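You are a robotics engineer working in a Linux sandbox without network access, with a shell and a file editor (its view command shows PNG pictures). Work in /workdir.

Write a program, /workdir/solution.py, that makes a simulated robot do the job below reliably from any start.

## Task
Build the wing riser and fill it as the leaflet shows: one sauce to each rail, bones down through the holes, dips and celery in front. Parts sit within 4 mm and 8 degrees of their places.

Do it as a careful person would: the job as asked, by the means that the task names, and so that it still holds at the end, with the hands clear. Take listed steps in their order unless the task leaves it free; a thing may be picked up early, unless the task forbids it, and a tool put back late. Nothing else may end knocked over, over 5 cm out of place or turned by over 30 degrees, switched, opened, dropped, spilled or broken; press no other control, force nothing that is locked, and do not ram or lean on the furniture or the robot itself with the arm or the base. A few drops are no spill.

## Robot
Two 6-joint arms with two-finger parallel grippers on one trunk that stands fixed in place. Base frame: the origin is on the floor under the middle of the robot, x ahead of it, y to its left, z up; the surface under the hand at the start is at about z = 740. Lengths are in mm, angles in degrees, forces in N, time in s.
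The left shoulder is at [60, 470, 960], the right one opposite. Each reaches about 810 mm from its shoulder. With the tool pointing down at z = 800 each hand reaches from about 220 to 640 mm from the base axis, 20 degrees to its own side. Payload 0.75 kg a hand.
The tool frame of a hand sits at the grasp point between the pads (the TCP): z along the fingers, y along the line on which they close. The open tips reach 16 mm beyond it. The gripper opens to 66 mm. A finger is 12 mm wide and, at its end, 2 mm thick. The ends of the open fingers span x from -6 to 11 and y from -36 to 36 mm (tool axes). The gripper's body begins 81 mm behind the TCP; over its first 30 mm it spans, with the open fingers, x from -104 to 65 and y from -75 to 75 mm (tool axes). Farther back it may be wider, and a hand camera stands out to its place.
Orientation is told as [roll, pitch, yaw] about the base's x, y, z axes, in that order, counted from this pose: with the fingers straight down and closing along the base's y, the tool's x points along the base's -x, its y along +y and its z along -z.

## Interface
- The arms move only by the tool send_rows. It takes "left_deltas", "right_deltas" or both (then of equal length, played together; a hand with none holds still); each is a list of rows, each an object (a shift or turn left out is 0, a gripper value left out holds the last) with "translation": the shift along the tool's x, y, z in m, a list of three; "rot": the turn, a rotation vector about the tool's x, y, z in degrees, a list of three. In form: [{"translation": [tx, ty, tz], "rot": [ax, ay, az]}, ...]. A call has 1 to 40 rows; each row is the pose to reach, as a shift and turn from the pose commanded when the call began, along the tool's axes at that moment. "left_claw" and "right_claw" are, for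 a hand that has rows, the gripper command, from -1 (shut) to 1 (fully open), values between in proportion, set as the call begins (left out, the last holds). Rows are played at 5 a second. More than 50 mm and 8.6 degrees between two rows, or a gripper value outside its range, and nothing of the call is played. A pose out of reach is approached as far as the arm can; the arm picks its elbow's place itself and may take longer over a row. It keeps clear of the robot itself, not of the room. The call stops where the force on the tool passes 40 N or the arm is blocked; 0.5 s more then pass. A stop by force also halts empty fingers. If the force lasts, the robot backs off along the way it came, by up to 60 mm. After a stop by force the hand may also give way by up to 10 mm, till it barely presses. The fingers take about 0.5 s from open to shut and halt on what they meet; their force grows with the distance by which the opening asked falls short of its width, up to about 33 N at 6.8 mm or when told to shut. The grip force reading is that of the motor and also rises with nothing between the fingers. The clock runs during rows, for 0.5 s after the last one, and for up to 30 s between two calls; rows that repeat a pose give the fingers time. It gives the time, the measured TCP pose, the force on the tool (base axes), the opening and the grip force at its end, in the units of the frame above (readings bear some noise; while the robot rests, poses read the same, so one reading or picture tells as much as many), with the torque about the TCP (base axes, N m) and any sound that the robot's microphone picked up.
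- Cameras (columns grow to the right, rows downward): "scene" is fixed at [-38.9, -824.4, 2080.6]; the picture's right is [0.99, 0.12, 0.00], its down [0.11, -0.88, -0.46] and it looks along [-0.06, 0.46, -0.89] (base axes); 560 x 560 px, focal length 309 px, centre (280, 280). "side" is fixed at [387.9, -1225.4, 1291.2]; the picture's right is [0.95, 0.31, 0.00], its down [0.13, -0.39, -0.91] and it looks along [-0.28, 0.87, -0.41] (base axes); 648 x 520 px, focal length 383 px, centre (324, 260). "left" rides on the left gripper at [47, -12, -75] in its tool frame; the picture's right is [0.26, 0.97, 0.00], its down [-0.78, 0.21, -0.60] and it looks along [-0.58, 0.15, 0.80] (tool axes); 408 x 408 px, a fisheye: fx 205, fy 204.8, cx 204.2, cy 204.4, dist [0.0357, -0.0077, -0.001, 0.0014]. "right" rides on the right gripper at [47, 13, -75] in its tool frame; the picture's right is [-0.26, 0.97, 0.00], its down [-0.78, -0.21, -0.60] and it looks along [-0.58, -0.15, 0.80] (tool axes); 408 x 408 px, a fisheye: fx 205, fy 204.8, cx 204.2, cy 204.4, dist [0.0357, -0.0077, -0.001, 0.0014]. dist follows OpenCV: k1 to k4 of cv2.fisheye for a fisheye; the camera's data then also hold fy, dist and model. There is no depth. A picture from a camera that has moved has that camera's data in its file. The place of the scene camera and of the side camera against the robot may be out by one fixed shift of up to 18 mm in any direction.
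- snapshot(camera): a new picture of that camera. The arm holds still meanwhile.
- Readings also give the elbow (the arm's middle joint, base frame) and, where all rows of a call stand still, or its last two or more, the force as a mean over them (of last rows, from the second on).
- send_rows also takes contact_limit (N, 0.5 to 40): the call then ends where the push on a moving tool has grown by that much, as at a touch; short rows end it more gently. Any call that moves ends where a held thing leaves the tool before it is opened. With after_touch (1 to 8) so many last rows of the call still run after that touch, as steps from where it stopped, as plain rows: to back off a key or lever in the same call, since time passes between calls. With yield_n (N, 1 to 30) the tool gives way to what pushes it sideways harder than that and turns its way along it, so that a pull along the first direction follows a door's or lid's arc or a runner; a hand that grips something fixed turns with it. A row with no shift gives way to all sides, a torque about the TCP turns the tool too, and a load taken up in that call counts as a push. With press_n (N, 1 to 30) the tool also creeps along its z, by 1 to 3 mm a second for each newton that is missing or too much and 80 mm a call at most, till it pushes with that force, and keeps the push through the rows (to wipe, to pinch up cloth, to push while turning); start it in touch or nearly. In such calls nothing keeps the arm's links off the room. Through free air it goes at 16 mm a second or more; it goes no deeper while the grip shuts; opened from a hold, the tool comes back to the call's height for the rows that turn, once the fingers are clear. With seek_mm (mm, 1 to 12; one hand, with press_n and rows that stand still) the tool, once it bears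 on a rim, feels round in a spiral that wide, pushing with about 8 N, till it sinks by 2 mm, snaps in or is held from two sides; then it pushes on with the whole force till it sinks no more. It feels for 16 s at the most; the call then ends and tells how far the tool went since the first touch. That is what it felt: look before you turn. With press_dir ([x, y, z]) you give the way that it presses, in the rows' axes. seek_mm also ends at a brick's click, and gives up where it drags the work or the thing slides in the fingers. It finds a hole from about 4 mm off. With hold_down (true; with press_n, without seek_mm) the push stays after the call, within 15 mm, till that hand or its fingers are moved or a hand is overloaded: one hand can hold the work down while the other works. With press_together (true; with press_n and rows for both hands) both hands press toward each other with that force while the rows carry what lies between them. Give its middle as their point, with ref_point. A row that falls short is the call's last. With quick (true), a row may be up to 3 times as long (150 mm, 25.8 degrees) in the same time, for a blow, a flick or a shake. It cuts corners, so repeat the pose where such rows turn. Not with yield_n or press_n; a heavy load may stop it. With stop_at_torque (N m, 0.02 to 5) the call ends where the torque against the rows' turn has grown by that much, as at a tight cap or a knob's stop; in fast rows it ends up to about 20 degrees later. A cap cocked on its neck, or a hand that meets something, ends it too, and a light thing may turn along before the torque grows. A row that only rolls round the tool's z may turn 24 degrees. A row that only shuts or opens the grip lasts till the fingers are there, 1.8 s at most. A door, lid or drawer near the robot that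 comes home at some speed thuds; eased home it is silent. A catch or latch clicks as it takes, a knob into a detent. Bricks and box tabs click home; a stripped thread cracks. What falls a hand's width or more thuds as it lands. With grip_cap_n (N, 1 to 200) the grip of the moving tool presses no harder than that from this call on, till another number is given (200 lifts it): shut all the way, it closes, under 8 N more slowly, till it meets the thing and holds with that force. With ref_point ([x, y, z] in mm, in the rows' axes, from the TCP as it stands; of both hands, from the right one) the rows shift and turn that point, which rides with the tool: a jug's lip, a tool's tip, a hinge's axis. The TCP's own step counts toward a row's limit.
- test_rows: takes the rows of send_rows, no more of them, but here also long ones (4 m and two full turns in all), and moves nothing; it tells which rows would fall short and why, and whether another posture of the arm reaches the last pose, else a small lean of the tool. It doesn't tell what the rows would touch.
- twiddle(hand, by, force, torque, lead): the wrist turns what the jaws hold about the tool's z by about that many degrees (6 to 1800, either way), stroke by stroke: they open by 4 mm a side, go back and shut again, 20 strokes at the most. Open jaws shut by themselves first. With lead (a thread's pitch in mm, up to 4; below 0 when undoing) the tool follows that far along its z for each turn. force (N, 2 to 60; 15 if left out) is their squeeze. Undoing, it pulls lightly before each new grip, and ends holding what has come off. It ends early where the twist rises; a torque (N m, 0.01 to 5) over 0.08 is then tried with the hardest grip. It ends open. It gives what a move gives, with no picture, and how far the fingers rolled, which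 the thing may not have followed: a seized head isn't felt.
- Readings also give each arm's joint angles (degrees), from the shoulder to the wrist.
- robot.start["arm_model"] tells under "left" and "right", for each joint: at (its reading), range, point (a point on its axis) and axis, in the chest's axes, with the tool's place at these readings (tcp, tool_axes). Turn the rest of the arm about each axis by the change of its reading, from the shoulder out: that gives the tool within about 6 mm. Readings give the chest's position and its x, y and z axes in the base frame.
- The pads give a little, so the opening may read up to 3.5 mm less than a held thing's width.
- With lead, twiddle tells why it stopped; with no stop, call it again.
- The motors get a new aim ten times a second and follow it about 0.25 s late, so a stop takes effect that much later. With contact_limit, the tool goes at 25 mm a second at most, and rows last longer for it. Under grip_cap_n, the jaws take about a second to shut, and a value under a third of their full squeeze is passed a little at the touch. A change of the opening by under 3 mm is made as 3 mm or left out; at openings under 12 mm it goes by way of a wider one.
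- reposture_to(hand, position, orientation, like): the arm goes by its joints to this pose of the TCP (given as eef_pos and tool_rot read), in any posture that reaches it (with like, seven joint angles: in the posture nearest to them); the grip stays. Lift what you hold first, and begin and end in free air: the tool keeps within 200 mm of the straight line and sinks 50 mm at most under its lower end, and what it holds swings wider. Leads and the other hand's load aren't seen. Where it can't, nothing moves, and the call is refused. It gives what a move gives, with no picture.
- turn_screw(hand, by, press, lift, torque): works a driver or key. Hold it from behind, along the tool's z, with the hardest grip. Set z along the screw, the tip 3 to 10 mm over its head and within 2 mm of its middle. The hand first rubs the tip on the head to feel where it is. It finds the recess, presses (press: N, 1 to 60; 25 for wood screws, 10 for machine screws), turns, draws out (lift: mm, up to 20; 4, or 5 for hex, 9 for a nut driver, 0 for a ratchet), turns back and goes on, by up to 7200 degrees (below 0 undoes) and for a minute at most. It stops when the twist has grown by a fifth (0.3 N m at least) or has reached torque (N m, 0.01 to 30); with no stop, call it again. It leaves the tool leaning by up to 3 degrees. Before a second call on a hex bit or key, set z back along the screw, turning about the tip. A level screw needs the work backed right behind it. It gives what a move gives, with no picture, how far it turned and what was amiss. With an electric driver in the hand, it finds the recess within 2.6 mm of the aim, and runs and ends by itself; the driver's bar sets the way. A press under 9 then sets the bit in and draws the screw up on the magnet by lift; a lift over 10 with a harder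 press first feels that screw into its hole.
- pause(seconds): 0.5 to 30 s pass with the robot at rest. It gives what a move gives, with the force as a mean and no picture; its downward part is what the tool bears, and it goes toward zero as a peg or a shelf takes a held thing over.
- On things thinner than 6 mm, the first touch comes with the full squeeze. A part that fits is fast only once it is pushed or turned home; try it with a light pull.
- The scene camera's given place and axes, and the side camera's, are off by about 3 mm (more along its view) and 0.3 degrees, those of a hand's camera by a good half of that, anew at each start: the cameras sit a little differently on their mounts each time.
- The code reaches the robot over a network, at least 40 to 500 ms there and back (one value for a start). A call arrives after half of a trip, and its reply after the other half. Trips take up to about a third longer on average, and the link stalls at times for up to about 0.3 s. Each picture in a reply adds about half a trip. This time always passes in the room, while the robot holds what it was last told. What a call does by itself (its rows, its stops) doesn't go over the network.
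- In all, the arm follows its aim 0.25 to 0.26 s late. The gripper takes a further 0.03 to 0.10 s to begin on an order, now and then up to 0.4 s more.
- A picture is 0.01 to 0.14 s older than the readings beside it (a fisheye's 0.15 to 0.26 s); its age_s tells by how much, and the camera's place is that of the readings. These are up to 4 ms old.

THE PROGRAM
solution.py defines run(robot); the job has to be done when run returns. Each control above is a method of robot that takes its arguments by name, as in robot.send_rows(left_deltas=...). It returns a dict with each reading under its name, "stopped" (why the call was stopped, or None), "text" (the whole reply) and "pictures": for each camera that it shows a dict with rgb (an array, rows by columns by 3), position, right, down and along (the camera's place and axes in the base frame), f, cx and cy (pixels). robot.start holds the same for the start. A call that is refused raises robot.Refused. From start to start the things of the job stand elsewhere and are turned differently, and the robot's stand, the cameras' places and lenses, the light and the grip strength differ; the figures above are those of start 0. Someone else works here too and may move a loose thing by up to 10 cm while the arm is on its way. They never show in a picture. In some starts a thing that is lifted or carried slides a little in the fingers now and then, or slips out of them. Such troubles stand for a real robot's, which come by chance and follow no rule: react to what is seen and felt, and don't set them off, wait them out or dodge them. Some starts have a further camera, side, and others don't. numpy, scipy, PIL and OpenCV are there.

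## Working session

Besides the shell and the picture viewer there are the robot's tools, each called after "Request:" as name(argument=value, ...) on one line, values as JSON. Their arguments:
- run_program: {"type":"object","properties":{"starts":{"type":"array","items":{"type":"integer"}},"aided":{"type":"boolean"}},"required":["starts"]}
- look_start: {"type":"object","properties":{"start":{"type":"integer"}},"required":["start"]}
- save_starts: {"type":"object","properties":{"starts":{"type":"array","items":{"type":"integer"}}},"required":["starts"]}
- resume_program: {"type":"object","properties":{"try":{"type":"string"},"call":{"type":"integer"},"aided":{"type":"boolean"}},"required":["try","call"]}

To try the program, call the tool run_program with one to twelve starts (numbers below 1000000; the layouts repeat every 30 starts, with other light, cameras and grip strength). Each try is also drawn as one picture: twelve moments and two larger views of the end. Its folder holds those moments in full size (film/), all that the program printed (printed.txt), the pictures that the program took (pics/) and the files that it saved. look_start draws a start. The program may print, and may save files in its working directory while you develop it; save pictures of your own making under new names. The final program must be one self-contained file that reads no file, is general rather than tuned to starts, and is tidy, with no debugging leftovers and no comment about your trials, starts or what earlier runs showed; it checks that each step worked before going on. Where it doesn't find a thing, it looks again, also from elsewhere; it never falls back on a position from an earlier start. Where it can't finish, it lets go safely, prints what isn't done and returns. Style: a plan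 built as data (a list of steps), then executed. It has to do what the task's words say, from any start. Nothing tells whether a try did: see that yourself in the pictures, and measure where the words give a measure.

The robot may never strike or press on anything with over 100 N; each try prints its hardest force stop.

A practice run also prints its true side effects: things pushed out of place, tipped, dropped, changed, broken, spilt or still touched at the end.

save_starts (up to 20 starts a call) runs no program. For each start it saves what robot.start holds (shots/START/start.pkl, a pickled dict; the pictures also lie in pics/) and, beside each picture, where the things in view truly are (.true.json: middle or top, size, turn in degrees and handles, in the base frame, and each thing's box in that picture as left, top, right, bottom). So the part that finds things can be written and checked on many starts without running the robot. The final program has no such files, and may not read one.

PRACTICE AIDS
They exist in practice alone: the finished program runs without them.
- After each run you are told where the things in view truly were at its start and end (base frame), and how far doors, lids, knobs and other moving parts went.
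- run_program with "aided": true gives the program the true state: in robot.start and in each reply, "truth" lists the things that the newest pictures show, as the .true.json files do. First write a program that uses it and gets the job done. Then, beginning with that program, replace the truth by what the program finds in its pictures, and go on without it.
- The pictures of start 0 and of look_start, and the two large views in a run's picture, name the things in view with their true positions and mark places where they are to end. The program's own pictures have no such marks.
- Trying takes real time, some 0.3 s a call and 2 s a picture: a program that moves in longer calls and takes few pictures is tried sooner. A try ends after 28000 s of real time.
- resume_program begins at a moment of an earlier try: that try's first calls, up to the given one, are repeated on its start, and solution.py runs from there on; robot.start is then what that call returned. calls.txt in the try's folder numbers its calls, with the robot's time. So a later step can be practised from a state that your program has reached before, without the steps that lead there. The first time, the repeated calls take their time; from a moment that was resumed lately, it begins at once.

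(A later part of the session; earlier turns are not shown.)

```bash
cd /workdir; cat src/k_job.py
```

```text
# ---------------------------------------------------------------- the job

Step = namedtuple("Step", "kind colour place")
Way = namedtuple("Way", "cost thing hand grip turn taking meeting_pose")
# A rail that lies beyond FAR_AHEAD can't be brought to a top step that is farther than LONG_REACH from both shoulders.
FAR_AHEAD, LONG_REACH = 660, 705
# Meat can't be taken beyond this level distance from a shoulder; its tray is then pulled nearer by PULL.
MEAT_REACH, PULL = 703, 34


class Missing(Trouble):
    """A part that a step needs has not been found."""


def build_plan(board, last_rail_x=0.0):
    """The leaflet's steps, with each part's place on the board; of like places, the one hardest to reach comes first."""
    def reach(place):
        return min(np.linalg.norm(apply(board, place) - shoulder(hand)) for hand in SIDE)

    rails = [np.array([RISER_X + (k - 1) * STEP_RUN, 0, top - GROOVE_DEPTH]) for k, top in enumerate(STEP_TOPS)]
    plan = [("pan", None, (RISER_X, 0, 0))]
    plan += [("side", None, (RISER_X, y, -GROOVE_DEPTH)) for y in (-GROOVE_Y, GROOVE_Y)]
    top_first = last_rail_x > FAR_AHEAD and reach(rails[2]) > LONG_REACH
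    plan += [("rail", None, rails[k]) for k in ((0, 2, 1) if top_first else (0, 1, 2))]
    for colour, rail in zip(("yellow", "brown", "red"), rails[::-1]):
        holes = [rail + (0, k * HOLE_PITCH, RAIL_THICKNESS + MEAT_SEAT) for k in (0, 1, -1)]
        plan += [("lollipop", colour, place) for place in sorted(holes, key=reach, reverse=True)]
    plan += [("cup", colour, (FRONT_X, k * POCKET_PITCH, -POCKET_DEPTH)) for k, colour in ((1, "pale"), (0, "red"), (-1, "green"))]
    plan += [("celery", None, (FRONT_X, y, -POCKET_DEPTH)) for y in (CELERY_Y, -CELERY_Y)]
    return [Step(kind, colour, pose(place)) for kind, colour, place in plan]


class Job(Finder):
    """Chooses a part, a hand and a grip for each step, and carries it out."""

    def __init__(self, robot):
        super().__init__(robot)
        self.todo, self.pulled = build_plan(pose()), False

    def placed(self, kind):
        return [thing for thing in self.world.things if thing.kind == kind and thing.step]

    def carriers(self, step):
        if step.kind == "rail":
            return self.placed("side")
        if step.kind == "lollipop":
            return [rail for rail in self.placed("rail") if abs(rail.step.place[0, 3] - step.place[0, 3]) < 1]
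        return [self.board]

    def seat(self, step):
        """Where a step's part belongs, going by where the parts that carry it have been seen."""
        place = step.place
        if step.kind == "rail":
            right, left = [apply(side.local @ inverse(side.step.place), place[:3, 3] + Y * side.step.place[1, 3])
                           for side in sorted(self.carriers(step), key=lambda side: side.step.place[1, 3])]
            place = frame(Z, left - right, (left + right) / 2)
        if step.kind == "lollipop":
            rail = self.carriers(step)[0]
            holes = apply(rail.local, [(0, k * HOLE_PITCH, RAIL_THICKNESS + MEAT_SEAT) for k in (-1, 0, 1)])
            place = pose(min(holes, key=lambda hole: np.linalg.norm(hole - place[:3, 3])))
        return self.world.where(self.board) @ place

    def in_place(self, thing, step, slack=1.0):
        """Whether a part sits in a step's place; meat may lean in its hole."""
        limits = (6.5, 3.5, 25) if thing.kind == "lollipop" else (4, 3.5, 7)
        return thing.parent not in SIDE and np.all(np.abs(miss(thing, self.world.where(thing), self.seat(step))) < slack * np.array(limits))

    # ------------------------------------------------------------ choosing

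    def candidates(self, step):
        """The parts worth planning for: one begun with, the nearest rail, the piece of meat that suits the place's distance."""
        world = self.world
        free = [t for t in world.things if (t.kind, t.colour) == step[:2] and not t.step]
        if not free:
            raise Missing(f"no {step.kind} is found")
        begun = [thing for thing in free if thing.origin is not None or self.in_place(thing, step)]
        if begun:
            return [max(begun, key=lambda thing: (thing.parent in SIDE, self.in_place(thing, step)))]
        if step.kind == "rail":
            return [min(free, key=lambda thing: world.where(thing)[0, 3])]
        if step.kind == "lollipop":
            def far(where):
                return np.linalg.norm(where[:3, 3] - shoulder("right"))
            rank = sum(far(self.seat(other)) < far(self.seat(step)) - 1 for other in self.todo if other[:2] == step[:2])
            return [sorted(free, key=lambda thing: far(world.where(thing)))[min(rank, len(free) - 1)]]
        return free

    def best_way(self, thing, seat, where=None, changes=1):
        """How a part gets to a seat from where it is, or from another pose, changing hands so many times at most."""
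        world, kind, scene = self.world, KINDS[thing.kind], self.scene_about(thing)
        changes *= thing.kind != "cup"
        held = thing.parent if thing.parent in SIDE and where is None else None
        sources = [Hold(thing)] if held else [
            Site(world, hand, thing, world.where(thing) if where is None else where, lift_of(thing), scene) for hand in SIDE]

        def target(hand, as_held=False):
            return Site(world, hand, thing, shifted(seat, Z * kind.drop), kind.entry - kind.drop + 8, scene, kind.tilts, as_held)

        targets, ways = {hand: target(hand, hand == held) for hand in SIDE}, []
        for source in sources:
            cost, g = choose_grip(source, targets[source.hand])
            ways.append(Way(cost, thing, source.hand, source.grip(g), targets[source.hand].turn(g), None, None))
        for source in sources if changes and min(way.cost for way in ways) > 2 else ():
            cost, g, taking, meeting_pose = choose_handover(world, thing, source, targets[OTHER[source.hand]], scene)
            ways.append(Way(cost + 2, thing, source.hand, source.grip(g), None, taking, meeting_pose))
        for source in sources if changes > 1 and np.isinf(min(way.cost for way in ways)) else ():
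            cost, g, taking, meeting_pose = choose_handover(world, thing, source, Midair(OTHER[source.hand], thing), scene)
            ways.append(Way(cost + choose_grip(target(source.hand))[0], thing, source.hand, source.grip(g), None, taking, meeting_pose))
        return min(ways, key=lambda way: way.cost)

    def stations(self, thing):
        """Free places to set a part down on its way: where it or its like came from, or at the board's front."""
        def on_board(place):
            return Place(lambda: self.world.where(self.board) @ place, [self.board])

        if thing.parent in SIDE:
            yield Place(thing.origin.copy, [])
        for step in self.todo if thing.kind == "cup" else ():
            if step.kind == "cup" and step.colour != thing.colour:
                yield on_board(step.place)
            if step.kind == "celery":
                yield from (on_board(shifted(step.place, (x, 0, POCKET_DEPTH))) for x in (0, -15, 15))
        for other in self.placed("cup" if thing.kind == "celery" else thing.kind):
            for yaw in (0, 45, 90, 135) if thing.kind == "celery" else (0,):
                if other.origin is not None:
                    yield Place((other.origin @ pose(turn=Z * yaw)).copy, [])

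    def station(self, thing, seat):
        """The best place from which a part that can't go straight to its seat can be taken anew, if there is one."""
        best, least = None, np.inf
        for place in self.stations(thing):
            cost = self.best_way(thing, place.seat(), changes=0).cost
            if cost < least:
                cost += self.best_way(thing, seat, place.seat()).cost
            if cost < least:
                best, least = place, cost
            if least < (1 if thing.kind == "cup" else 4):
                break
        return best

    # ------------------------------------------------------------ doing

    def bring(self, thing, place):
        """Carry a part to a place, planning anew from how it sits in the fingers."""
        for _ in range(6):
            way = self.best_way(thing, place.seat(), changes=2)
            if np.isinf(way.cost):
                break
            if thing.parent not in SIDE:
                self.pick_up(way.hand, thing, way.grip)
            elif way.taking:
                self.hand_over(way.hand, thing, way.taking, way.meeting_pose)
            else:
                return self.put_down(way.hand, thing, place, way.turn)
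        raise Doubtful(f"no hand can bring the {thing} to its place", thing)

    def carry_out(self, step):
        place, things = Place(functools.partial(self.seat, step), self.carriers(step)), self.candidates(step)
        thing = things[0]
        if not self.in_place(thing, step):
            cost, thing = min((self.best_way(thing, place.seat()) for thing in things), key=lambda way: way.cost)[:2]
            station = self.station(thing, place.seat()) if np.isinf(cost) else None
            if station:
                self.bring(thing, station)
            self.bring(thing, place)
            if not self.in_place(thing, step):
                raise Doubtful(f"the {thing} doesn't sit in its place", thing)
        self.world.attach(thing, self.board)
        thing.step = step

    def recover(self, trouble):
        """Bring the hands clear, see what they still hold, and find what has gone."""
        world, lost = self.world, trouble.thing if isinstance(trouble, Doubtful) else None
        seats = [self.seat(step) for step in self.todo[:1]]
        for hand in sorted(SIDE, key=lambda hand: bool(world.held(hand))):
            thing = world.held(hand)
            if thing and not world.grasps(hand):
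                self.forget(thing, *seats)
                self.withdraw(hand, shifted(world.tool(hand), Z * 40))
            self.come_clear(hand)
        if lost and (lost is self.board or lost.step):
            self.find_board_again()
        elif lost in world.things and lost.parent not in SIDE:
            self.forget(lost, *seats)
        if isinstance(trouble, Missing):
            self.find_parts(self.free_hands(world.where(self.board)[:3, 3]), astray=True)
        elif self.missing and self.missing[-1].hunches:
            self.find_again(self.missing[-1])
        for hand in SIDE:
            if world.held(hand):
                self.rest(OTHER[hand])
                watching = self.go_and_see(OTHER[hand], world.tool(hand)[:3, 3], 190, lambda ways: 3 * (ways @ world.tool(hand)[:3, 1]) ** 2)
                self.check_hold(hand, watcher=OTHER[hand] if watching else None)
                self.rest(OTHER[hand])

    def insist(self, action, *arguments):
        """Try an action, and after each trouble recover and try again."""
        trouble = None
        for _ in range(8):
            try:
                if trouble:
                    self.recover(trouble)
                return action(*arguments)
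            except Trouble as error:
                if isinstance(error, Missing) and isinstance(trouble, Missing):
                    raise
                trouble = error
        raise trouble

    def inspect(self):
        """Look at the finished riser from both sides; gives the parts that the pictures don't show in their places.

        The sides are hidden by now, and the rails speak for them.
        """
        world, spot = self.world, apply(self.world.where(self.board), [0, 0, 40])
        parts = [thing for thing in world.things if thing.step and thing.kind != "side"]
        votes = dict.fromkeys([self.board, *parts], 0)
        for hand in SIDE:
            for picture in filter(None, (self.survey(hand, spot, swing, 240) for swing in (-50, 30))):
                self.look(hand, self.board, picture=picture)
                for thing in votes:
                    fit = world.compare(hand, picture, thing, shaken_by(thing, 1))[0]
                    votes[thing] += (fit.seen > 15) * (1 if fit.edges > 0.45 and fit.inside > 0.5 else -1)
                if votes[self.board] < 0 and sum(votes.values()) < 0:
                    raise Lost(self.board)
            self.rest(hand)
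        return [thing for thing in parts if votes[thing] < 0 or not self.in_place(thing, thing.step, slack=2)]

    def reach_for_food(self):
        """If some meat lies too far off, pull its tray a little nearer by the rim, and find the food anew."""
        world = self.world
        food = [thing for thing in world.things if thing.kind in FOOD]
        far, hand = min((max((np.hypot(*(world.where(thing)[:3, 3] - shoulder(hand))[:2]) for thing in food), default=0), hand)
                        for hand in SIDE)
        if far < MEAT_REACH or self.pulled or "lollipop" not in self.trays:
            return
        tray = self.trays["lollipop"]
        grip = min(grips(RIM_SPOT, X, 4, 10, range(-20, 21, 10), touch=13.5 * Z),
                   key=lambda grip: grip.cost + np.nan_to_num(strain(world, hand, tray @ grip.pose), nan=np.inf))
        shift = tray[:3, :3] @ RIM_WAY * PULL
        self.pinch(hand, tray @ grip.pose, grip)
        self.pulled = True
        for thing in food:
            self.forget(thing, shifted(world.where(thing), shift))
        self.glide(hand, shifted(tray @ grip.pose, shift), pace=3, free=False)
        self.let_go(hand, grip)
        self.find_parts([hand])

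    def take_stock(self):
        """Find the board, the parts and their trays, and lay the plan out for them."""
        world = self.world
        for hand in SIDE:
            self.rest(hand)
        self.find_board()
        self.find_parts(SIDE)
        self.find_trays()
        self.reach_for_food()
        self.find_trays()
        self.back = max(apply(world.where(thing), thing.shape.cloud)[:, 0].max() for thing in world.things) + 45
        rails = [world.where(thing)[0, 3] for thing in world.things if thing.kind == "rail"]
        self.todo = build_plan(world.where(self.board), max(rails, default=0))

    def work(self):
        """Carry out the plan; food that the last look doesn't find in its place is looked for and put there once more."""
        self.insist(self.take_stock)
        for last_round in (False, True):
            while self.todo:
                self.insist(self.carry_out, self.todo[0])
                self.todo.pop(0)
            amiss = self.insist(self.inspect)
            self.todo = [thing.step for thing in amiss]
            if last_round or not amiss or any(thing.kind not in FOOD for thing in amiss):
                return
            for thing in amiss:
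                self.forget(thing, self.seat(thing.step))
            self.insist(self.find_again, amiss[0])

    def set_free(self, hand):
        """Put back what the hand holds, or else lower it till it is nearly down, and take the hand away."""
        world, thing = self.world, self.world.held(hand)
        if thing:
            try:
                self.bring(thing, Place(thing.origin.copy, []))
            except Trouble:
                if thing.parent == hand:
                    room = self.scene(hand).clearance(apply(world.where(thing), thing.shape.cloud), 300)
                    self.glide(hand, shifted(world.tool(hand), -Z * room), pace=8, free=False)
                    self.let_go(hand, thing.grip)
                    world.attach(thing, None)
        self.come_clear(hand)
        self.rest(hand)


def run(robot):
    job = Job(robot)
    try:
        job.work()
    except Trouble as trouble:
        print(f"Stopped: {trouble}.")
    for hand in SIDE:
        try:
            job.set_free(hand)
        except Trouble as trouble:
            print(f"The {hand} hand stays where it is: {trouble}.")
    left = [" ".join(filter(None, (step.colour, step.kind))) for step in job.todo]
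    print("Not done: " + ", ".join(left) + "." if left else "The wing riser is built and filled.")
```

```bash
cd /workdir; cat src/h_cell.py src/i_worker.py
```

```text
# ---------------------------------------------------------------- moving and looking

SHOVED = (1, 1, 4, 6, 6, 1)


def denies(fit):
    return fit.seen > 25 and fit.edges < 0.4 and fit.inside < 0.5


class Cell(Rig):
    """Moves the hands clear of everything, and looks at things."""

    def __init__(self, robot):
        super().__init__(robot)
        self.back, self.floor, self.fixtures = 660.0, TABLE, []

    def scene(self, hand):
        bodies = self.world.bodies(hand, [self.world.held(hand)]) + self.fixtures + [(PLATFORM_SHAPE, pose())]
        return Scene(bodies, self.back, self.floor)

    def scene_about(self, thing):
        """All but the hands and this part; while it lies as it was found, the trays keep their place against it."""
        drift = np.zeros(3) if thing.found is None else (self.world.where(thing) - thing.found)[:3, 3]
        trays = [(shape, shifted(at, drift * (np.linalg.norm(drift) < 9))) for shape, at in self.fixtures]
        return Scene([(other.shape, self.world.where(other)) for other in self.world.things if other is not thing] + trays, self.back)

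    def readings_for(self, hand, tool):
        q = self.world.readings_for(hand, tool)
        if np.isnan(q).any():
            raise Trouble(f"the {hand} hand can't reach {np.round(tool[:3, 3])}")
        return q

    def try_travel(self, hand, goal, tries=12):
        """Go to a tool pose or to joint readings, if there is a clear route that the robot can take."""
        goal = self.readings_for(hand, goal) if goal.ndim == 2 else goal
        for route in itertools.islice(clear_routes(self.world, hand, goal, self.scene(hand)), tries):
            if self.can_follow(hand, route):
                self.follow(hand, route, pace=28 if self.world.held(hand) else 42)
                return True
        return False

    def travel(self, hand, goal):
        """Go there; an empty hand that is in the way makes room."""
        other = OTHER[hand]
        if not (self.try_travel(hand, goal)
                or not self.world.held(other) and self.try_travel(other, REST) and self.try_travel(hand, goal)):
            raise Trouble(f"no clear way for the {hand} hand")

    def rest(self, hand):
        if np.abs(self.world.joints[hand] - REST).max() > 6:
            self.travel(hand, REST)

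    def come_clear(self, hand):
        """Leave whatever the hand is near: upward with its load, or else backward with wider fingers."""
        world, tool, load = self.world, self.world.tool(hand), self.world.held(hand)
        points = apply(world.where(load), load.shape.cloud) if load else apply(tool, hand_points(world.widths[hand]))
        if self.scene(hand).clearance(points, 15) < 15:
            if not load:
                self.set_fingers(hand, min(world.widths[hand] + 10, OPEN))
            self.withdraw(hand, shifted(tool, Z * (KINDS[load.kind].entry + 10)) if load else backed(tool))

    def withdraw(self, hand, tool):
        """Go straight to a pose away from the work; where the arm can't, go as far straight up, or raise it by its shoulder."""
        world, now = self.world, self.world.tool(hand)
        distance = np.linalg.norm((tool - now)[:3, 3])
        for goal in (tool, shifted(now, Z * distance)):
            q = world.readings_for(hand, goal)
            if np.isfinite(q).all() and self.can_follow(hand, [q - self.lag(hand, q, np.sign(q - world.joints[hand]))]):
                return self.glide(hand, goal, free=False)
        self.follow(hand, [world.joints[hand] - [0, distance / 10, 0, 0, 0, 0]], pace=12, free=False)

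    def glide(self, hand, *tools, pace=16.0, free=True):
        """Go in straight lines through these tool poses."""
        line = [self.world.tool(hand)]
        for tool in tools:
            start, count = line[-1], int(np.linalg.norm(tool[:3, 3] - line[-1][:3, 3]) / 16) + 1
            line += [blend(start, tool, (k + 1) / count) for k in range(count)]
        self.follow(hand, [self.readings_for(hand, tool) for tool in line[1:]], pace, free)

    def settle(self, hand, tool, within, tries=4, up_and_down=2.0):
        """Correct the hand till it is near enough to the pose."""
        for _ in range(tries):
            now = self.world.tool(hand)
            off = now[:3, 3] - tool[:3, 3]
            if np.hypot(*off[:2]) < within and abs(off[2]) < up_and_down and np.abs(twist_of(inverse(tool) @ now)[:3]).max() < 0.4 + within / 2:
                return
            self.glide(hand, tool, pace=24)

    def look(self, hand, *wanted, picture=None):
        """Match what is near the camera to a picture; gives those of the wanted things that fit."""
        world, picture = self.world, picture or self.picture(hand)
        back = inverse(world.camera(hand))
        ranges = {thing: apply(back @ world.where(thing), thing.shape.middle) for thing in world.things}
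        near = [thing for thing, at in ranges.items() if thing not in wanted and at[2] > 0 and not (thing.step and thing.kind == "pan")
                and np.linalg.norm(at) < 200 + 1.5 * thing.shape.radius]
        near.sort(key=lambda thing: np.linalg.norm(ranges[thing]) / thing.shape.radius)
        seen = []
        for thing in near[:1] + list(wanted) + near[1:6]:
            fit, good = world.observe(hand, picture, thing)
            if good or (thing in wanted or fit.misfit > MISFIT) and self.catch_up(hand, picture, thing):
                seen.append(thing)
        return [thing for thing in wanted if thing in seen]

    def witness(self, pictures, thing, *beside):
        """Look with several cameras; the thing counts as seen only if none shows something else in its place."""
        seen = [other for eye, picture in pictures.items() for other in self.look(eye, *beside, thing, picture=picture)]
        if seen.count(thing) < len(pictures) and any(denies(self.world.compare(*view, thing)[0]) for view in pictures.items()):
            return [other for other in seen if other is not thing]
        return seen

    def catch_up(self, hand, picture, thing):
        """Follow a thing that has been shoved a little, by itself or with the board; tells whether that fits the picture."""
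        world = self.world
        if thing.parent in SIDE:
            return False
        if thing.step:
            world.loosen(thing, shaken_by(thing, 0.6))
            if world.observe(hand, picture, thing)[1]:
                return True
        fit = world.compare(hand, picture, thing, level_spread(world.where(thing), SHOVED))[0]
        if fit.seen < (70 if thing.kind == "board" else 25) or fit.edges < 0.7 or fit.inside < 0.7 or fit.misfit > MISFIT:
            return False
        moved = thing.parent if thing.step and thing.kind in ("side", "rail") and fit.seen > 70 else thing
        world.loosen(moved, level_spread(world.where(moved), SHOVED))
        return world.observe(hand, picture, thing)[1]

    def viewpoints(self, hand, points, distance, liking):
        """Tool poses from which the hand's camera sees the points, the best first; `liking` rates lines of sight."""
        world, target, to_tool = self.world, np.mean(points, 0), inverse(self.world.mount(hand))
        aim = inverse(frame(apply(to_tool, [12, 0, 120]), Y)) @ to_tool
        ways = np.array([-(heading(azimuth) * np.sin(slope * RAD) + Z * np.cos(slope * RAD))
                         for azimuth in range(0, 360, 20) for slope in (12, 28, 42, 55, 66)])
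        eyes = np.array([frame(way, np.cross(Z, way), target - far * distance * way) for way in ways for far in (1, 1.3)])
        bodies = world.bodies(hand)
        shaded = np.array([hidden(points, eye[:3, 3], bodies).mean() for eye in eyes])
        poses = eyes[:, None] @ np.array([pose(turn=Z * roll) @ aim for roll in range(0, 360, 30)])
        costs = strain(world, hand, poses) + np.nan_to_num(np.abs(solve(hand, poses) - world.joints[hand]).max(-1)) / 150
        costs += (4 * shaded - liking(eyes[:, :3, 2]) + np.arange(len(eyes)) % 2 * 0.7)[:, None]
        scene, outline = self.scene(hand), hand_points(world.widths[hand])
        for eye, roll in zip(*np.unravel_index(np.argsort(costs.ravel())[:400], costs.shape)):
            if np.isfinite(costs[eye, roll]) and scene.clearance(apply(poses[eye, roll], outline), 40) >= 40:
                costs[eye] = np.inf
                yield poses[eye, roll]

    def go_and_see(self, hand, points, distance, liking):
        """Bring the hand's camera to where it sees the points; tells whether there is such a place."""
        if self.world.widths[hand] < OPEN - 8:
            self.set_fingers(hand, OPEN)
        tools = itertools.islice(self.viewpoints(hand, np.atleast_2d(points), distance, liking), 12)
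        return any(self.try_travel(hand, tool, tries=2) for tool in tools)


# ---------------------------------------------------------------- taking and putting down

# How far a part may move unseen: in the fingers (about and along the tool's axes), then the board when it is pushed.
GRIPPED = (0.7, 2.5, 0.7, 1.5, 0.4, 1.5)
CARRIED = (0.2, 1.0, 0.2, 0.5, 0.1, 0.5)
SLID = (2, 8, 2, 5, 0.5, 5)
SLID_FLAT = (0.3, 8, 0.3, 5, 0.2, 5)
NUDGED = (0.02, 0.02, 0.25, 0.8, 0.8, 0.02)

# Where a part is to go: a function that gives its pose, and the things that carry it there.
Place = namedtuple("Place", "seat carriers")


class Doubtful(Trouble):
    """A trouble after which a part has to be looked for anew."""

    def __init__(self, message, thing):
        super().__init__(message)
        self.thing = thing


class Lost(Doubtful):
    def __init__(self, thing):
        super().__init__(f"the {thing} is not where it was", thing)


def in_tool_axes(local, sigmas):
    change = adjoint(inverse(local))
    return change @ spread_of(*sigmas) @ change.T


def miss(thing, where, seat):
    """How far a part is from its seat: sideways, upward, and in degrees."""
    off = apply(where, thing.shape.heart) - apply(seat, thing.shape.heart)
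    if KINDS[thing.kind].turns > 2:
        return np.hypot(*off[:2]), off[2], angle(where[:3, 2], seat[:3, 2])
    turns = [np.linalg.norm(rotvec((inverse(seat @ turn) @ where)[:3, :3])) for turn in symmetries(thing.kind)]
    return np.hypot(*off[:2]), off[2], min(turns)


class Worker(Cell):
    """Takes parts, passes them from hand to hand and puts them down, looking as it goes."""

    def close_on(self, hand, thing, grip, squeeze):
        """Shut the fingers on a thing that lies somewhere or that the other hand holds."""
        def tool(by):
            return backed(self.world.where(thing) @ grip.pose, by)

        self.set_fingers(hand, grip.opening)
        self.travel(hand, tool(BACK_OFF))
        if not self.look(hand, thing):
            raise Lost(thing)
        self.settle(hand, tool(BACK_OFF), 3.5, up_and_down=5)
        self.glide(hand, tool(20))
        self.look(hand, thing)
        self.settle(hand, tool(20), (grip.opening - grip.width) / 3.5, up_and_down=4)
        self.glide(hand, tool(0))
        for _ in range(3):
            self.look(hand, thing)
            self.settle(hand, tool(0), 1.6, tries=3, up_and_down=1.8)
            if np.linalg.norm((self.world.tool(hand) - tool(0))[:3, 3]) < 3.5:
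                break
        self.set_fingers(hand, 0, squeeze)
        if not is_held(grip, self.world.widths[hand]):
            thing.misses.append(grip.pose)
            self.world.loosen(thing, shaken_by(thing, 2))
            self.let_go(hand, grip)
            raise Trouble(f"the fingers miss the {thing}")

    def take(self, hand, thing, grip):
        world = self.world
        self.close_on(hand, thing, grip, KINDS[thing.kind].squeeze)
        if thing.origin is None:
            thing.origin = world.where(thing)
        local = inverse(world.tool(hand)) @ world.where(thing)
        pads = local @ grip.pose
        local = shifted(turned(local, np.cross(pads[:3, 1], Y) / RAD, pads[:3, 3]), -Y * pads[1, 3])
        world.put(thing, hand, local, in_tool_axes(local, GRIPPED))
        thing.grip = grip

    def pinch(self, hand, tool, grip):
        """Shut the fingers on a tray's rim, with the tool at this pose."""
        self.set_fingers(hand, grip.opening)
        self.travel(hand, backed(tool))
        self.settle(hand, backed(tool, 20), 2.5, up_and_down=3)
        self.settle(hand, tool, 3, up_and_down=1.5)
        self.set_fingers(hand, 0, 20)
        if not is_held(grip, self.world.widths[hand]):
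            self.let_go(hand, grip)
            raise Trouble("the fingers miss the tray's rim")

    def let_go(self, hand, grip):
        self.set_fingers(hand, grip.opening)
        self.withdraw(hand, backed(self.world.tool(hand)))

    def check_hold(self, hand, *beside, watcher=None, carried=True):
        """See how the part sits in the fingers, where it may have slid or swung, most likely if carried; gives what was seen."""
        world, thing = self.world, self.world.held(hand)
        if not world.grasps(hand):
            raise Lost(thing)
        pictures = {eye: self.picture(eye) for eye in (hand, watcher) if eye}

        def rate(local, sigmas, handicap):
            thing.local = local
            fits = [world.compare(eye, picture, thing, in_tool_axes(local, sigmas))[0] for eye, picture in pictures.items()]
            score = sum(fit.seen * (fit.edges - 0.3 - handicap) * fit.inside for fit in fits)
            return score, local, sigmas, min((fit.edges for fit in fits if fit.seen > 20), default=max(fit.edges for fit in fits))

        before, slid = thing.local, SLID_FLAT if thing.grip.width < 12 else SLID
        options = [rate(before, CARRIED, 0), rate(before, slid, 0.07 if carried and thing.kind != "cup" else 0.2)]
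        if max(option[3] for option in options) < 0.6:
            swung = [rate(turned(before, Y * swing, 8 * Z), slid, 0.2) for swing in range(-112, 113, 16)]
            options += [option for option in swung if option[3] > 0.65]
        _, thing.local, sigmas, _ = max(options, key=lambda option: option[0])
        world.loosen(thing, in_tool_axes(thing.local, sigmas))
        return self.witness(pictures, thing, *beside)

    def pick_up(self, hand, thing, grip):
        lift = lift_of(thing)
        self.rest(OTHER[hand])
        self.take(hand, thing, grip)
        self.withdraw(hand, shifted(self.world.tool(hand), Z * lift))
        self.check_hold(hand)

    def hand_over(self, giver, thing, grip, meeting_pose):
        given = thing.grip
        self.travel(giver, meeting_pose @ inverse(thing.local))
        self.check_hold(giver)
        self.take(OTHER[giver], thing, grip)
        self.let_go(giver, given)
        self.check_hold(OTHER[giver], watcher=giver)
        self.rest(giver)

    def insert(self, hand, thing, place, turn, watcher):
        """Line the held part up over its seat and lower it, stage by stage; tells whether it is seen to be in."""
        world, kind = self.world, KINDS[thing.kind]

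        def readings(height):
            return self.readings_for(hand, shifted(place.seat() @ turn, Z * height) @ inverse(thing.local))

        def stray(carried=False):
            """How far the part's feet are off sideways, how high the highest is, how far it leans, and what is seen."""
            seen = self.check_hold(hand, *place.carriers, watcher=watcher, carried=carried)
            where, seat = world.where(thing), place.seat() @ turn
            off = apply(where, kind.feet) - apply(seat, kind.feet)
            return np.hypot(off[:, 0], off[:, 1]).max(), off[:, 2].max(), angle(where[:3, 2], seat[:3, 2]), seen

        sideways, height, tilt, seen = stray(carried=True)
        if place.carriers and not set(place.carriers) & set(seen):
            raise Lost(place.carriers[0])
        for k in range(8):
            if tilt > 18:
                raise Trouble(f"the {thing} has swung in the fingers")
            self.run_in(hand, readings(kind.entry + 3 * (k == 0)), readings(kind.entry) - readings(kind.entry + 10))
            sideways, height, tilt, seen = stray()
            level = -2.5 < height - kind.drop < 3.5 if kind.drop else height < kind.entry + 6
            if thing in seen and sideways < kind.play * (1 + k / 12) and level and tilt < 2:
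                break
        if thing not in seen or sideways > 3.5:
            raise Trouble(f"the {thing} can't be lined up")
        if kind.drop:
            return level and sideways < 2.2

        def shake(hard):
            world.moved(hand, world.joints[hand], shaken=hard)
            world.loosen(self.board, spread_of(*NUDGED))
            for other in world.things:
                if other.step:
                    world.loosen(other, shaken_by(other, 0.25 if kind.entry > 12 else 0.1))

        above = world.tool(hand)
        for aim in [*np.arange(kind.entry - 10, 3, -13), -2.5]:
            self.run_on(hand, [readings(aim)])
            shake(aim < 0)
            sideways, height, tilt, _ = stray()
            depth = max(kind.entry - 15 - aim, 0)
            highest = max(aim + (3.3 + depth / 6 if thing.kind in FOOD else 5.5), min(kind.entry / 3, 6))
            if sideways > 3.5 + depth / 10 or height > highest or tilt > 5 + depth / 7:
                break
        else:
            if thing.kind != "pan":
                return True
        if thing.kind == "pan" and sideways < 6 and tilt < 5:
            # A pan that has caught on a rib slides off it when it is drawn to the middle.
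            for _ in range(3):
                if sideways < 1.6 and height < 2.6:
                    break
                self.follow(hand, [readings(-1)], pace=4, free=False)
                shake(True)
                sideways, height, tilt, _ = stray()
            if sideways < 2.8 and height < 3.3:
                return True
        elif thing.kind not in FOOD and place.carriers and sideways < 5 and tilt < 5:
            self.feel_down(hand)
            for _ in range(2):
                shake(True)
                sideways, height, tilt, _ = stray()
            if sideways < 3.5 and height < 3:
                return True
        self.withdraw(hand, shifted(above, Z * 10))
        return False

    def put_down(self, hand, thing, place, turn):
        """Bring the held part over its seat, with the other hand's camera looking on, and let go once it is in."""
        world, kind, seat = self.world, KINDS[thing.kind], place.seat()
        self.travel(hand, shifted(seat @ turn, Z * (kind.entry + 14)) @ inverse(thing.local))
        own, low = unit(seat[:3, 3] - world.camera(hand)[:3, 3]), 3 * (kind.turns > 2)
        sights = (apply(seat, kind.feet)[:, None] + AROUND + Z * (kind.entry - 2)).reshape(-1, 3)
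        watching = self.go_and_see(OTHER[hand], sights, 190, lambda ways: -3 * (ways @ own) ** 2 - low * ways[:, 2] ** 2)
        watcher = OTHER[hand] if watching else None
        if not any(self.insert(hand, thing, place, turn, watcher) for _ in range(4)):
            raise Trouble(f"the {thing} doesn't go into its place")
        self.set_fingers(hand, thing.grip.opening)
        settled = place.seat() @ min(symmetries(thing.kind), key=lambda other: np.abs(other - turn)[:3, :3].sum())
        carrier = self.board if place.carriers else None
        world.put(thing, carrier, inverse(world.where(carrier)) @ settled, shaken_by(thing, 1.3))
        self.withdraw(hand, backed(world.tool(hand)))
        seen = self.witness({eye: self.picture(eye) for eye in (hand, watcher) if eye}, thing, *place.carriers)
        self.rest(OTHER[hand])
        if thing not in seen:
            raise Lost(thing)
```

```bash
cd /workdir; cat runs/029_start154/log.txt | cut -c1-220; cat runs/029_start154/printed.txt; ls runs/029_start154
```

```text
  #0 c49 p13 t58 searched 13s  missing 14
  #1 c66 p18 t86 searched 7s  missing []
  trays {'rail': [-0.3, 585.6, 313.0], 'lollipop': [-1.4, 539.1, -250.7]}
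  trays {'rail': [-0.3, 585.6, 313.0], 'lollipop': [-1.4, 539.1, -250.7]}
#2 c68 p18 t96 cpu26 STEP 0 pan None
  c68 p18 t96 pick l cost 3.3 lean 41 at [-10.  -82.5  19.9] w3.0
    c79 p21 t112 took w2.6 f20.0 local [ 0.  -0.3  0.  -1.6  0.  -0.2]
  #3 c82 p22 t113 put l cost 0.3 tilt 0
    c93 p26 t135 over w off [-1.6  2.4 13.5] rot [ 0.   2.  -0.1] w2.6 F[-4.  3.  0.]
    c96 p28 t138 over w off [ 0.  -1.4 10.8] rot [-0.   0.5 -0.1] w2.6 F[-4.  3.  2.]
    c99 p30 t142 over w off [ 0.3  0.1 10.2] rot [0.1 0.8 0.1] w2.6 F[-4.  3.  2.]
    c102 p32 t144 DOWN w off [3.8 0.9 5.7] rot [0.3 3.7 0.7] w2.6 F[-6.  4. 10.]
    c105 p34 t146 FELT w off [ 5.5  2.8 18.8] rot [ 0.  -0.8  1.1] w2.6 F[-4.  5. 22.]
    c108 p36 t150 FELT w off [ 5.4 -0.1 22. ] rot [ 0.7 -1.6  0.6] w2.6 F[-9. 10. 22.]
    c111 p38 t154 FELT w off [ 5.1 -2.6 22.9] rot [ 1.6 -1.3 -0. ] w2.6 F[-11.  11.  23.]
    c118 p42 t160 over w off [ 0.8  1.9 13.7] rot [-0.4  0.4  0.3] w2.6 F[-4.  6.  6.]
    c121 p44 t163 over w off [ 1.8 -0.  17.1] rot [ 0.1 -0.9  0.2] w2.6 F[-8.  9. 12.]
    c124 p46 t166 caught up board
    c124 p46 t166 over w off [ 0.6  2.5 16.7] rot [ 0.4 -0.3  0.3] w2.6 F[-6.  9. 15.]
    c127 p48 t170 caught up board
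    c127 p48 t170 over w off [-0.1  4.1 16.8] rot [ 0.4 -0.5  0.1] w2.6 F[-8. 11. 19.]
    c130 p50 t174 caught up board
    c130 p50 t174 over w off [-1.4  5.1 16.9] rot [ 0.5 -0.5  0. ] w2.6 F[-7. 11. 22.]
    c133 p52 t178 caught up board
    c133 p52 t178 over w off [-1.9  3.4 16.7] rot [ 0.3 -0.4 -0.6] w2.6 F[-8. 12. 25.]
    c136 p54 t182 caught up board
    c136 p54 t182 over w off [-3.1  4.  16.7] rot [0.6 0.1 1. ] w2.6 F[-8. 12. 26.]
    c139 p56 t187 caught up board
    c139 p56 t187 over w off [-2.4  1.4 16.7] rot [-0.  -0.6  0.6] w2.6 F[-10.  15.  28.]
  #4 c139 p56 t187 TROUBLE the pan can't be lined up
    c145 p58 t195 caught up board
    c145 p58 t195 caught up red lollipop
#5 c147 p58 t199 cpu36 STEP 0 pan None
  #6 c147 p58 t199 over cost 2.6 at [10.3 82.5 16.7]
    c163 p62 t220 took w2.6 f20.0 local [ 0.   0.2  0.   0.4 -0.   0.5]
    c163 p62 t220 let go at w2.6 [364.1 111.  907. ] F[-1.1, 0.0, -1.0]
    c168 p64 t224 hold seen 1 of 2
  #7 c170 p64 t228 over cost 4.6 at [-10.  -82.5  19.9]
    c186 p68 t249 took w2.6 f19.6 local [-0.  -0.1  0.  -1.5 -0.   1.5]
    c186 p68 t249 let go at w2.6 [455.5 -42.7 922.5] F[0.0, -0.2, -0.7]
  STOP 187 stopped in row 2 (left hand): the held thing left the tool; the commanded pose is now the measured one
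  #8 c188 p68 t251 TROUBLE the right arm was stopped: stopped in row 2 (left hand): the held thing left the tool; the commanded pose is now the measured one
  #9 c210 p72 t278 searched 1s [('pan', [-0.0, -1.0, -89.0, 528.0, -72.0, 756.0])] missing []
#10 c212 p72 t282 cpu40 STEP 0 pan None
  #11 c212 p72 t282 TROUBLE no hand can bring the pan to its place
    c219 p74 t291 caught up board
    c225 p76 t296 caught up board
  #12 c225 p76 t296 searched 1s [('pan', [1.0, 2.0, -89.0, 535.0, -97.0, 766.0])] missing []
#13 c227 p76 t301 cpu45 STEP 0 pan None
  c227 p76 t301 pick r cost 1.2 lean 39 at [-62.5 -10.   19.9] w3.0
  #14 c232 p77 t310 TROUBLE the pan is not where it was
  #15 c248 p81 t330 searched 4s [('pan', [-0.0, 0.0, 91.0, 531.0, -225.0, 746.0])] missing []
#16 c250 p81 t337 cpu52 STEP 0 pan None
  c250 p81 t337 pick r cost 1.8 lean 20 at [-62.5  35.3  22.6] w3.0
  #17 c255 p82 t346 TROUBLE the pan is not where it was
  #18 c271 p86 t366 searched 1s [('pan', [-0.0, -1.0, -88.0, 534.0, -86.0, 758.0])] missing []
#19 c273 p86 t369 cpu56 STEP 0 pan None
  c273 p86 t369 pick r cost 1.6 lean 40 at [-62.5 -10.   19.9] w3.0
  #20 c278 p87 t378 TROUBLE the pan is not where it was
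  #21 c294 p91 t398 searched 4s [('pan', [-0.0, -0.0, 90.0, 447.0, -225.0, 743.0])] missing []
#22 c296 p91 t406 cpu64 STEP 0 pan None
  c296 p91 t406 pick r cost 1.6 lean 30 at [-62.5 -22.7  21.4] w3.0
    c307 p94 t419 let go at w0.0 [ 474.6 -291.3  764.1] F[0.2, 0.1, -2.0]
  #23 c310 p94 t422 TROUBLE the fingers miss the pan
#24 c310 p94 t422 cpu65 STEP 0 pan None
  c310 p94 t422 pick r cost 2.1 lean 10 at [-62.5 -12.3  23.3] w3.0
Stopped: the pan is not where it was.
Not done: pan, side, side, rail, rail, rail, yellow lollipop, yellow lollipop, yellow lollipop, brown lollipop, brown lollipop, brown lollipop, red lollipop, red lollipop, red lollipop, pale cup, red cup, green cup, celery, celery.
c318 p95 t440 cpu67 ["0:the pan can't be lined up", '0:the right arm was stopped: stopped in row 2 (left hand): the held thin', '0:no hand can bring the pan to its place', '0:the pan is not where it was', '0:the pan is not where it was', '0:the pan is not where it was', '0:the fingers miss the pan']
calls.txt
dump.pkl
film
film.png
log.txt
pics
printed.txt
solution.py
states.pkl
```

View /workdir/runs/029_start154/film.png

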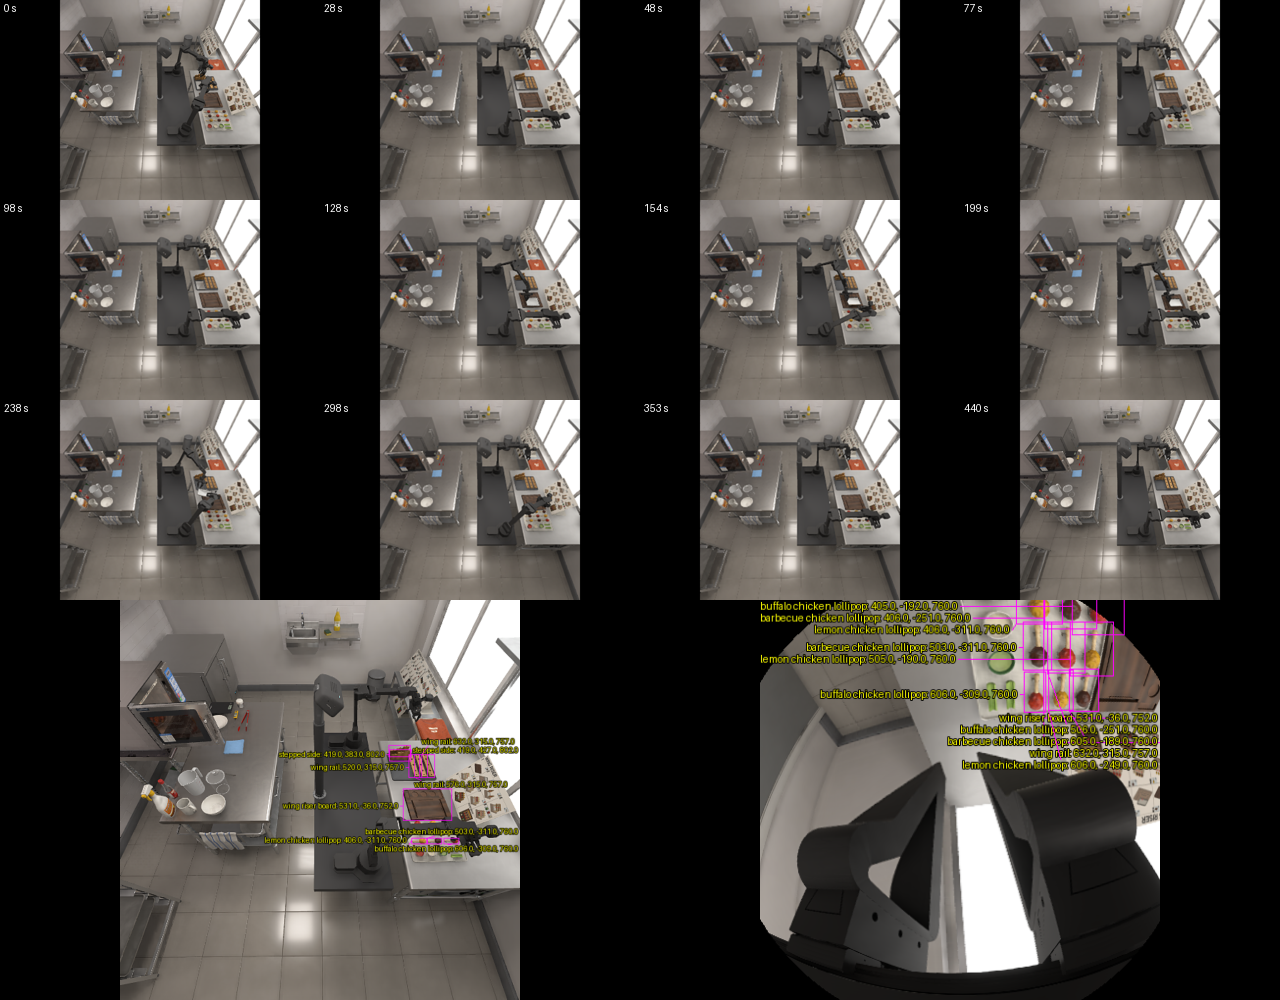

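```bash
cd /workdir; cat dev/dv.py; cat /tmp/mv.py /tmp/pan.py; python3 /tmp/mv.py runs/029_start154 pan 2>&1 | head -70
```

```text
# dv.py RUN idx... : overlays from dump.pkl ; no idx: list
from load import *
import functools
@functools.lru_cache(None)
def shp(k,c): return board_shape() if k=='board' else KINDS[k].shape(*([c] if c else []))
def pic_of(d):
    f,c,dist=d['lens']; return Picture(dict(rgb=cv2.imdecode(d['jpg'],1),f=f[0],fy=f[1],cx=c[0],cy=c[1],dist=dist),d['grey'],d['mount'],d['width'])
def getrun(r): return pickle.load(open(sorted(glob.glob(f'/workdir/runs/{r}/dump.pkl'))[-1],'rb'))
def line(i,d): return '%d c%d %s '%(i,d['call'],d['hand'][0])+' '.join('%s%s(%d %.2f %.2f %.0f)'%('' if r[2] else '!',r[1].replace(' lollipop','L').replace(' ',''),*r[3:7]) for r in d['res'])
if __name__=='__main__':
    D=getrun(sys.argv[1]); a=sys.argv[2:]
    if a and ':' in a[0]:
        lo,hi=a[0].split(':')
        for i in range(len(D))[int(lo or 0):int(hi or 9999)]: print(line(i,D[i]))
    else:
        ims=[]; s=1.25 if len(a)>2 else 2
        for i in map(int,a):
            d=D[i]; print(line(i,d)); p=pic_of(d); im=overlay(p,[(shp(k,c),M) for k,c,M in d['things']],s)[::-1,::-1].copy(); cv2.putText(im,str(i),(3,14),0,.5,(255,255,0),1); ims.append(im)
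        save(tile(ims,min(3,len(ims))))
import sys; sys.path.insert(0,'/workdir/dev')
from load import *
D=pickle.load(open(f'/workdir/runs/{sys.argv[1]}/dump.pkl','rb')); last=None
for i,d in enumerate(D):
    t=d['truth']; t=t['things'] if isinstance(t,dict) else t
    s=sorted((x['centre'],x['yaw'],x['tilt']) for x in t if sys.argv[2] in x['name'])
    if s and (last is None or any(x not in last for x in s)): print(i,d['call'],s); last=(last or [])+s
import sys; sys.path.insert(0,'/workdir/dev')
from load import *
import re
def T(d,name):
    t=d['truth']; t=t['things'] if isinstance(t,dict) else t
    return next((x for x in t if name in x['name']),None)
for f in sorted(glob.glob(f'/workdir/runs/{sys.argv[1]}*/dump.pkl')):
    D=pickle.load(open(f,'rb')); L=open(f.replace('dump.pkl','log.txt')).read().split('\n'); k=None; print(f.split('/')[-2])
    rows=[]
    for l in L:
        m=re.search(r'STEP (\d+) (\w+)',l)
        if m: k=m.group(2)
        if k!='pan': continue
        if ' put ' in l: rows.append('   '+l.strip())
        m=re.search(r' p(\d+) t\d+ (over|DOWN|FELT|free)( w)? off \[(.*?)\] rot \[(.*?)\].*F\[(.*?)\]',l)
        if m:
            p=int(m.group(1)); d=D[p-1]
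            pan=T(d,'pan') or T(D[p-2],'pan'); b=T(d,'board') or T(D[p-2],'board')
            E={kk:d['camera']@M for kk,c,M in d['things']}
            est=apply(inverse(E['board'])@E['pan'],[0,0,8])-[40,0,8]
            yaw=bearing(E['board'][:3,0]); tr=rot(Z*-yaw)@(np.array(pan['centre'])-b['centre'])-[40,0,16]
            rows.append('   %s est %s true %s err %s tilt %s/%.1f F %s'%(m.group(2),est.round(1),tr.round(1),(est-tr).round(1),pan['tilt'],angle(E['pan'][:3,2],Z),m.group(6)))
    print('\n'.join([r for r in rows if 'put' in r][-1:]+rows[-5:]))
Traceback (most recent call last):
  File "/tmp/mv.py", line 3, in <module>
    D=pickle.load(open(f'/workdir/runs/{sys.argv[1]}/dump.pkl','rb')); last=None
                  ~~~~^^^^^^^^^^^^^^^^^^^^^^^^^^^^^^^^^^^^^^^^^^^^^^
FileNotFoundError: [Errno 2] No such file or directory: '/workdir/runs/runs/029_start154/dump.pkl'
```

```bash
cd /workdir; python3 /tmp/mv.py 029_start154 pan 2>&1 | head -40; python3 /tmp/mv.py 029_start154 board 2>&1 | head -40; cd dev; python3 dv.py 029_start154 28 29 31 33 37 55
```

```text
0 9 [([415.0, 268.0, 752.0], -90.0, 0)]
21 82 [([414.0, 269.0, 776.0], -90.0, 2)]
22 89 [([500.0, -49.0, 783.0], 180.0, 2)]
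24 92 [([501.0, -33.0, 781.0], -179.0, 8)]
25 93 [([502.0, -33.0, 781.0], -179.0, 8)]
26 95 [([503.0, -37.0, 779.0], -179.0, 10)]
28 98 [([503.0, -35.0, 778.0], -179.0, 9)]
29 99 [([504.0, -35.0, 778.0], -179.0, 9)]
30 101 [([506.0, -36.0, 775.0], -178.0, 5)]
32 104 [([511.0, -37.0, 788.0], -178.0, 11)]
34 107 [([512.0, -42.0, 792.0], -178.0, 11)]
36 110 [([513.0, -46.0, 793.0], -179.0, 11)]
38 114 [([500.0, -33.0, 778.0], -178.0, 3)]
40 117 [([509.0, -43.0, 783.0], -179.0, 9)]
42 120 [([511.0, -44.0, 787.0], -179.0, 10)]
43 121 [([511.0, -45.0, 787.0], -179.0, 10)]
44 123 [([511.0, -45.0, 787.0], -178.0, 10)]
46 126 [([515.0, -48.0, 787.0], -178.0, 10)]
48 129 [([517.0, -52.0, 787.0], -178.0, 10)]
50 132 [([521.0, -59.0, 786.0], -178.0, 10)]
52 135 [([526.0, -62.0, 786.0], -177.0, 10)]
54 138 [([532.0, -65.0, 787.0], -178.0, 10)]
56 144 [([533.0, -66.0, 787.0], -178.0, 10)]
58 150 [([430.0, 71.0, 894.0], 158.0, 2)]
59 154 [([429.0, 71.0, 893.0], 158.0, 2)]
60 157 [([429.0, 71.0, 892.0], 158.0, 2)]
62 167 [([428.0, 71.0, 883.0], 158.0, 4)]
64 173 [([373.0, 8.0, 908.0], 161.0, 10)]
65 177 [([373.0, 7.0, 906.0], 161.0, 10)]
66 180 [([372.0, 7.0, 905.0], 161.0, 11)]
67 183 [([373.0, 4.0, 898.0], 162.0, 13)]
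68 201 [([368.0, 372.0, 8.0], -107.0, 180)]
0 9 [([502.0, 3.0, 752.0], -179.0, 0)]
32 104 [([505.0, -1.0, 752.0], -179.0, 0)]
34 107 [([506.0, -3.0, 752.0], -179.0, 0)]
36 110 [([508.0, -5.0, 752.0], -179.0, 0)]
42 120 [([508.0, -6.0, 752.0], -179.0, 0)]
44 123 [([510.0, -8.0, 752.0], -179.0, 0)]
46 126 [([514.0, -13.0, 752.0], -179.0, 0)]
48 129 [([517.0, -18.0, 752.0], -179.0, 0)]
49 130 [([518.0, -18.0, 752.0], -179.0, 0)]
50 132 [([522.0, -24.0, 752.0], -179.0, 0)]
52 135 [([526.0, -29.0, 752.0], -178.0, 0)]
54 138 [([530.0, -34.0, 752.0], -178.0, 0)]
56 144 [([530.0, -35.0, 752.0], -178.0, 0)]
58 150 [([531.0, -36.0, 752.0], -178.0, 0)]
28 c98 l !rail(0 0.00 0.00 0) board(64 0.89 1.00 1) pan(27 1.00 1.00 1) !rail(0 0.00 0.00 0) redL(49 0.90 1.00 1) yellowL(50 0.90 1.00 0)
29 c99 r !redL(0 0.00 0.00 0) board(210 0.88 0.90 1) pan(44 1.00 1.00 1) !yellowL(0 0.00 0.00 0) yellowL(20 0.95 1.00 0) brownL(38 0.95 0.98 1) !brownL(0 0.00 0.00 0) !redL(0 0.00 0.00 0)
31 c102 r !redL(0 0.00 0.00 0) board(203 0.92 0.93 1) pan(45 1.00 1.00 0) !yellowL(0 0.00 0.00 0) yellowL(20 1.00 1.00 0) brownL(39 0.95 0.98 0) !brownL(0 0.00 0.00 0) !redL(0 0.00 0.00 0)
33 c105 r !redL(0 0.00 0.00 0) board(172 0.88 0.85 13) pan(45 1.00 1.00 2) !yellowL(0 0.00 0.00 0) yellowL(20 1.00 1.00 0) brownL(39 0.92 0.98 0) !brownL(0 0.00 0.00 0) !redL(0 0.00 0.00 0)
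37 c111 r !redL(0 0.00 0.00 0) board(159 0.87 0.83 3) pan(47 0.98 1.00 0) !yellowL(0 0.00 0.00 0) yellowL(21 0.95 1.00 0) brownL(39 0.92 0.98 0) !brownL(0 0.00 0.00 0) !redL(0 0.00 0.00 0)
55 c139 r !redL(0 0.00 0.00 0) !board(167 0.74 0.79 55) board(169 0.77 0.79 0) pan(48 1.00 1.00 0) !yellowL(0 0.00 0.00 0) yellowL(22 0.95 1.00 2) brownL(39 0.90 0.98 2) !brownL(0 0.00 0.00 0) !redL(0 0.00 0.00 0)
```

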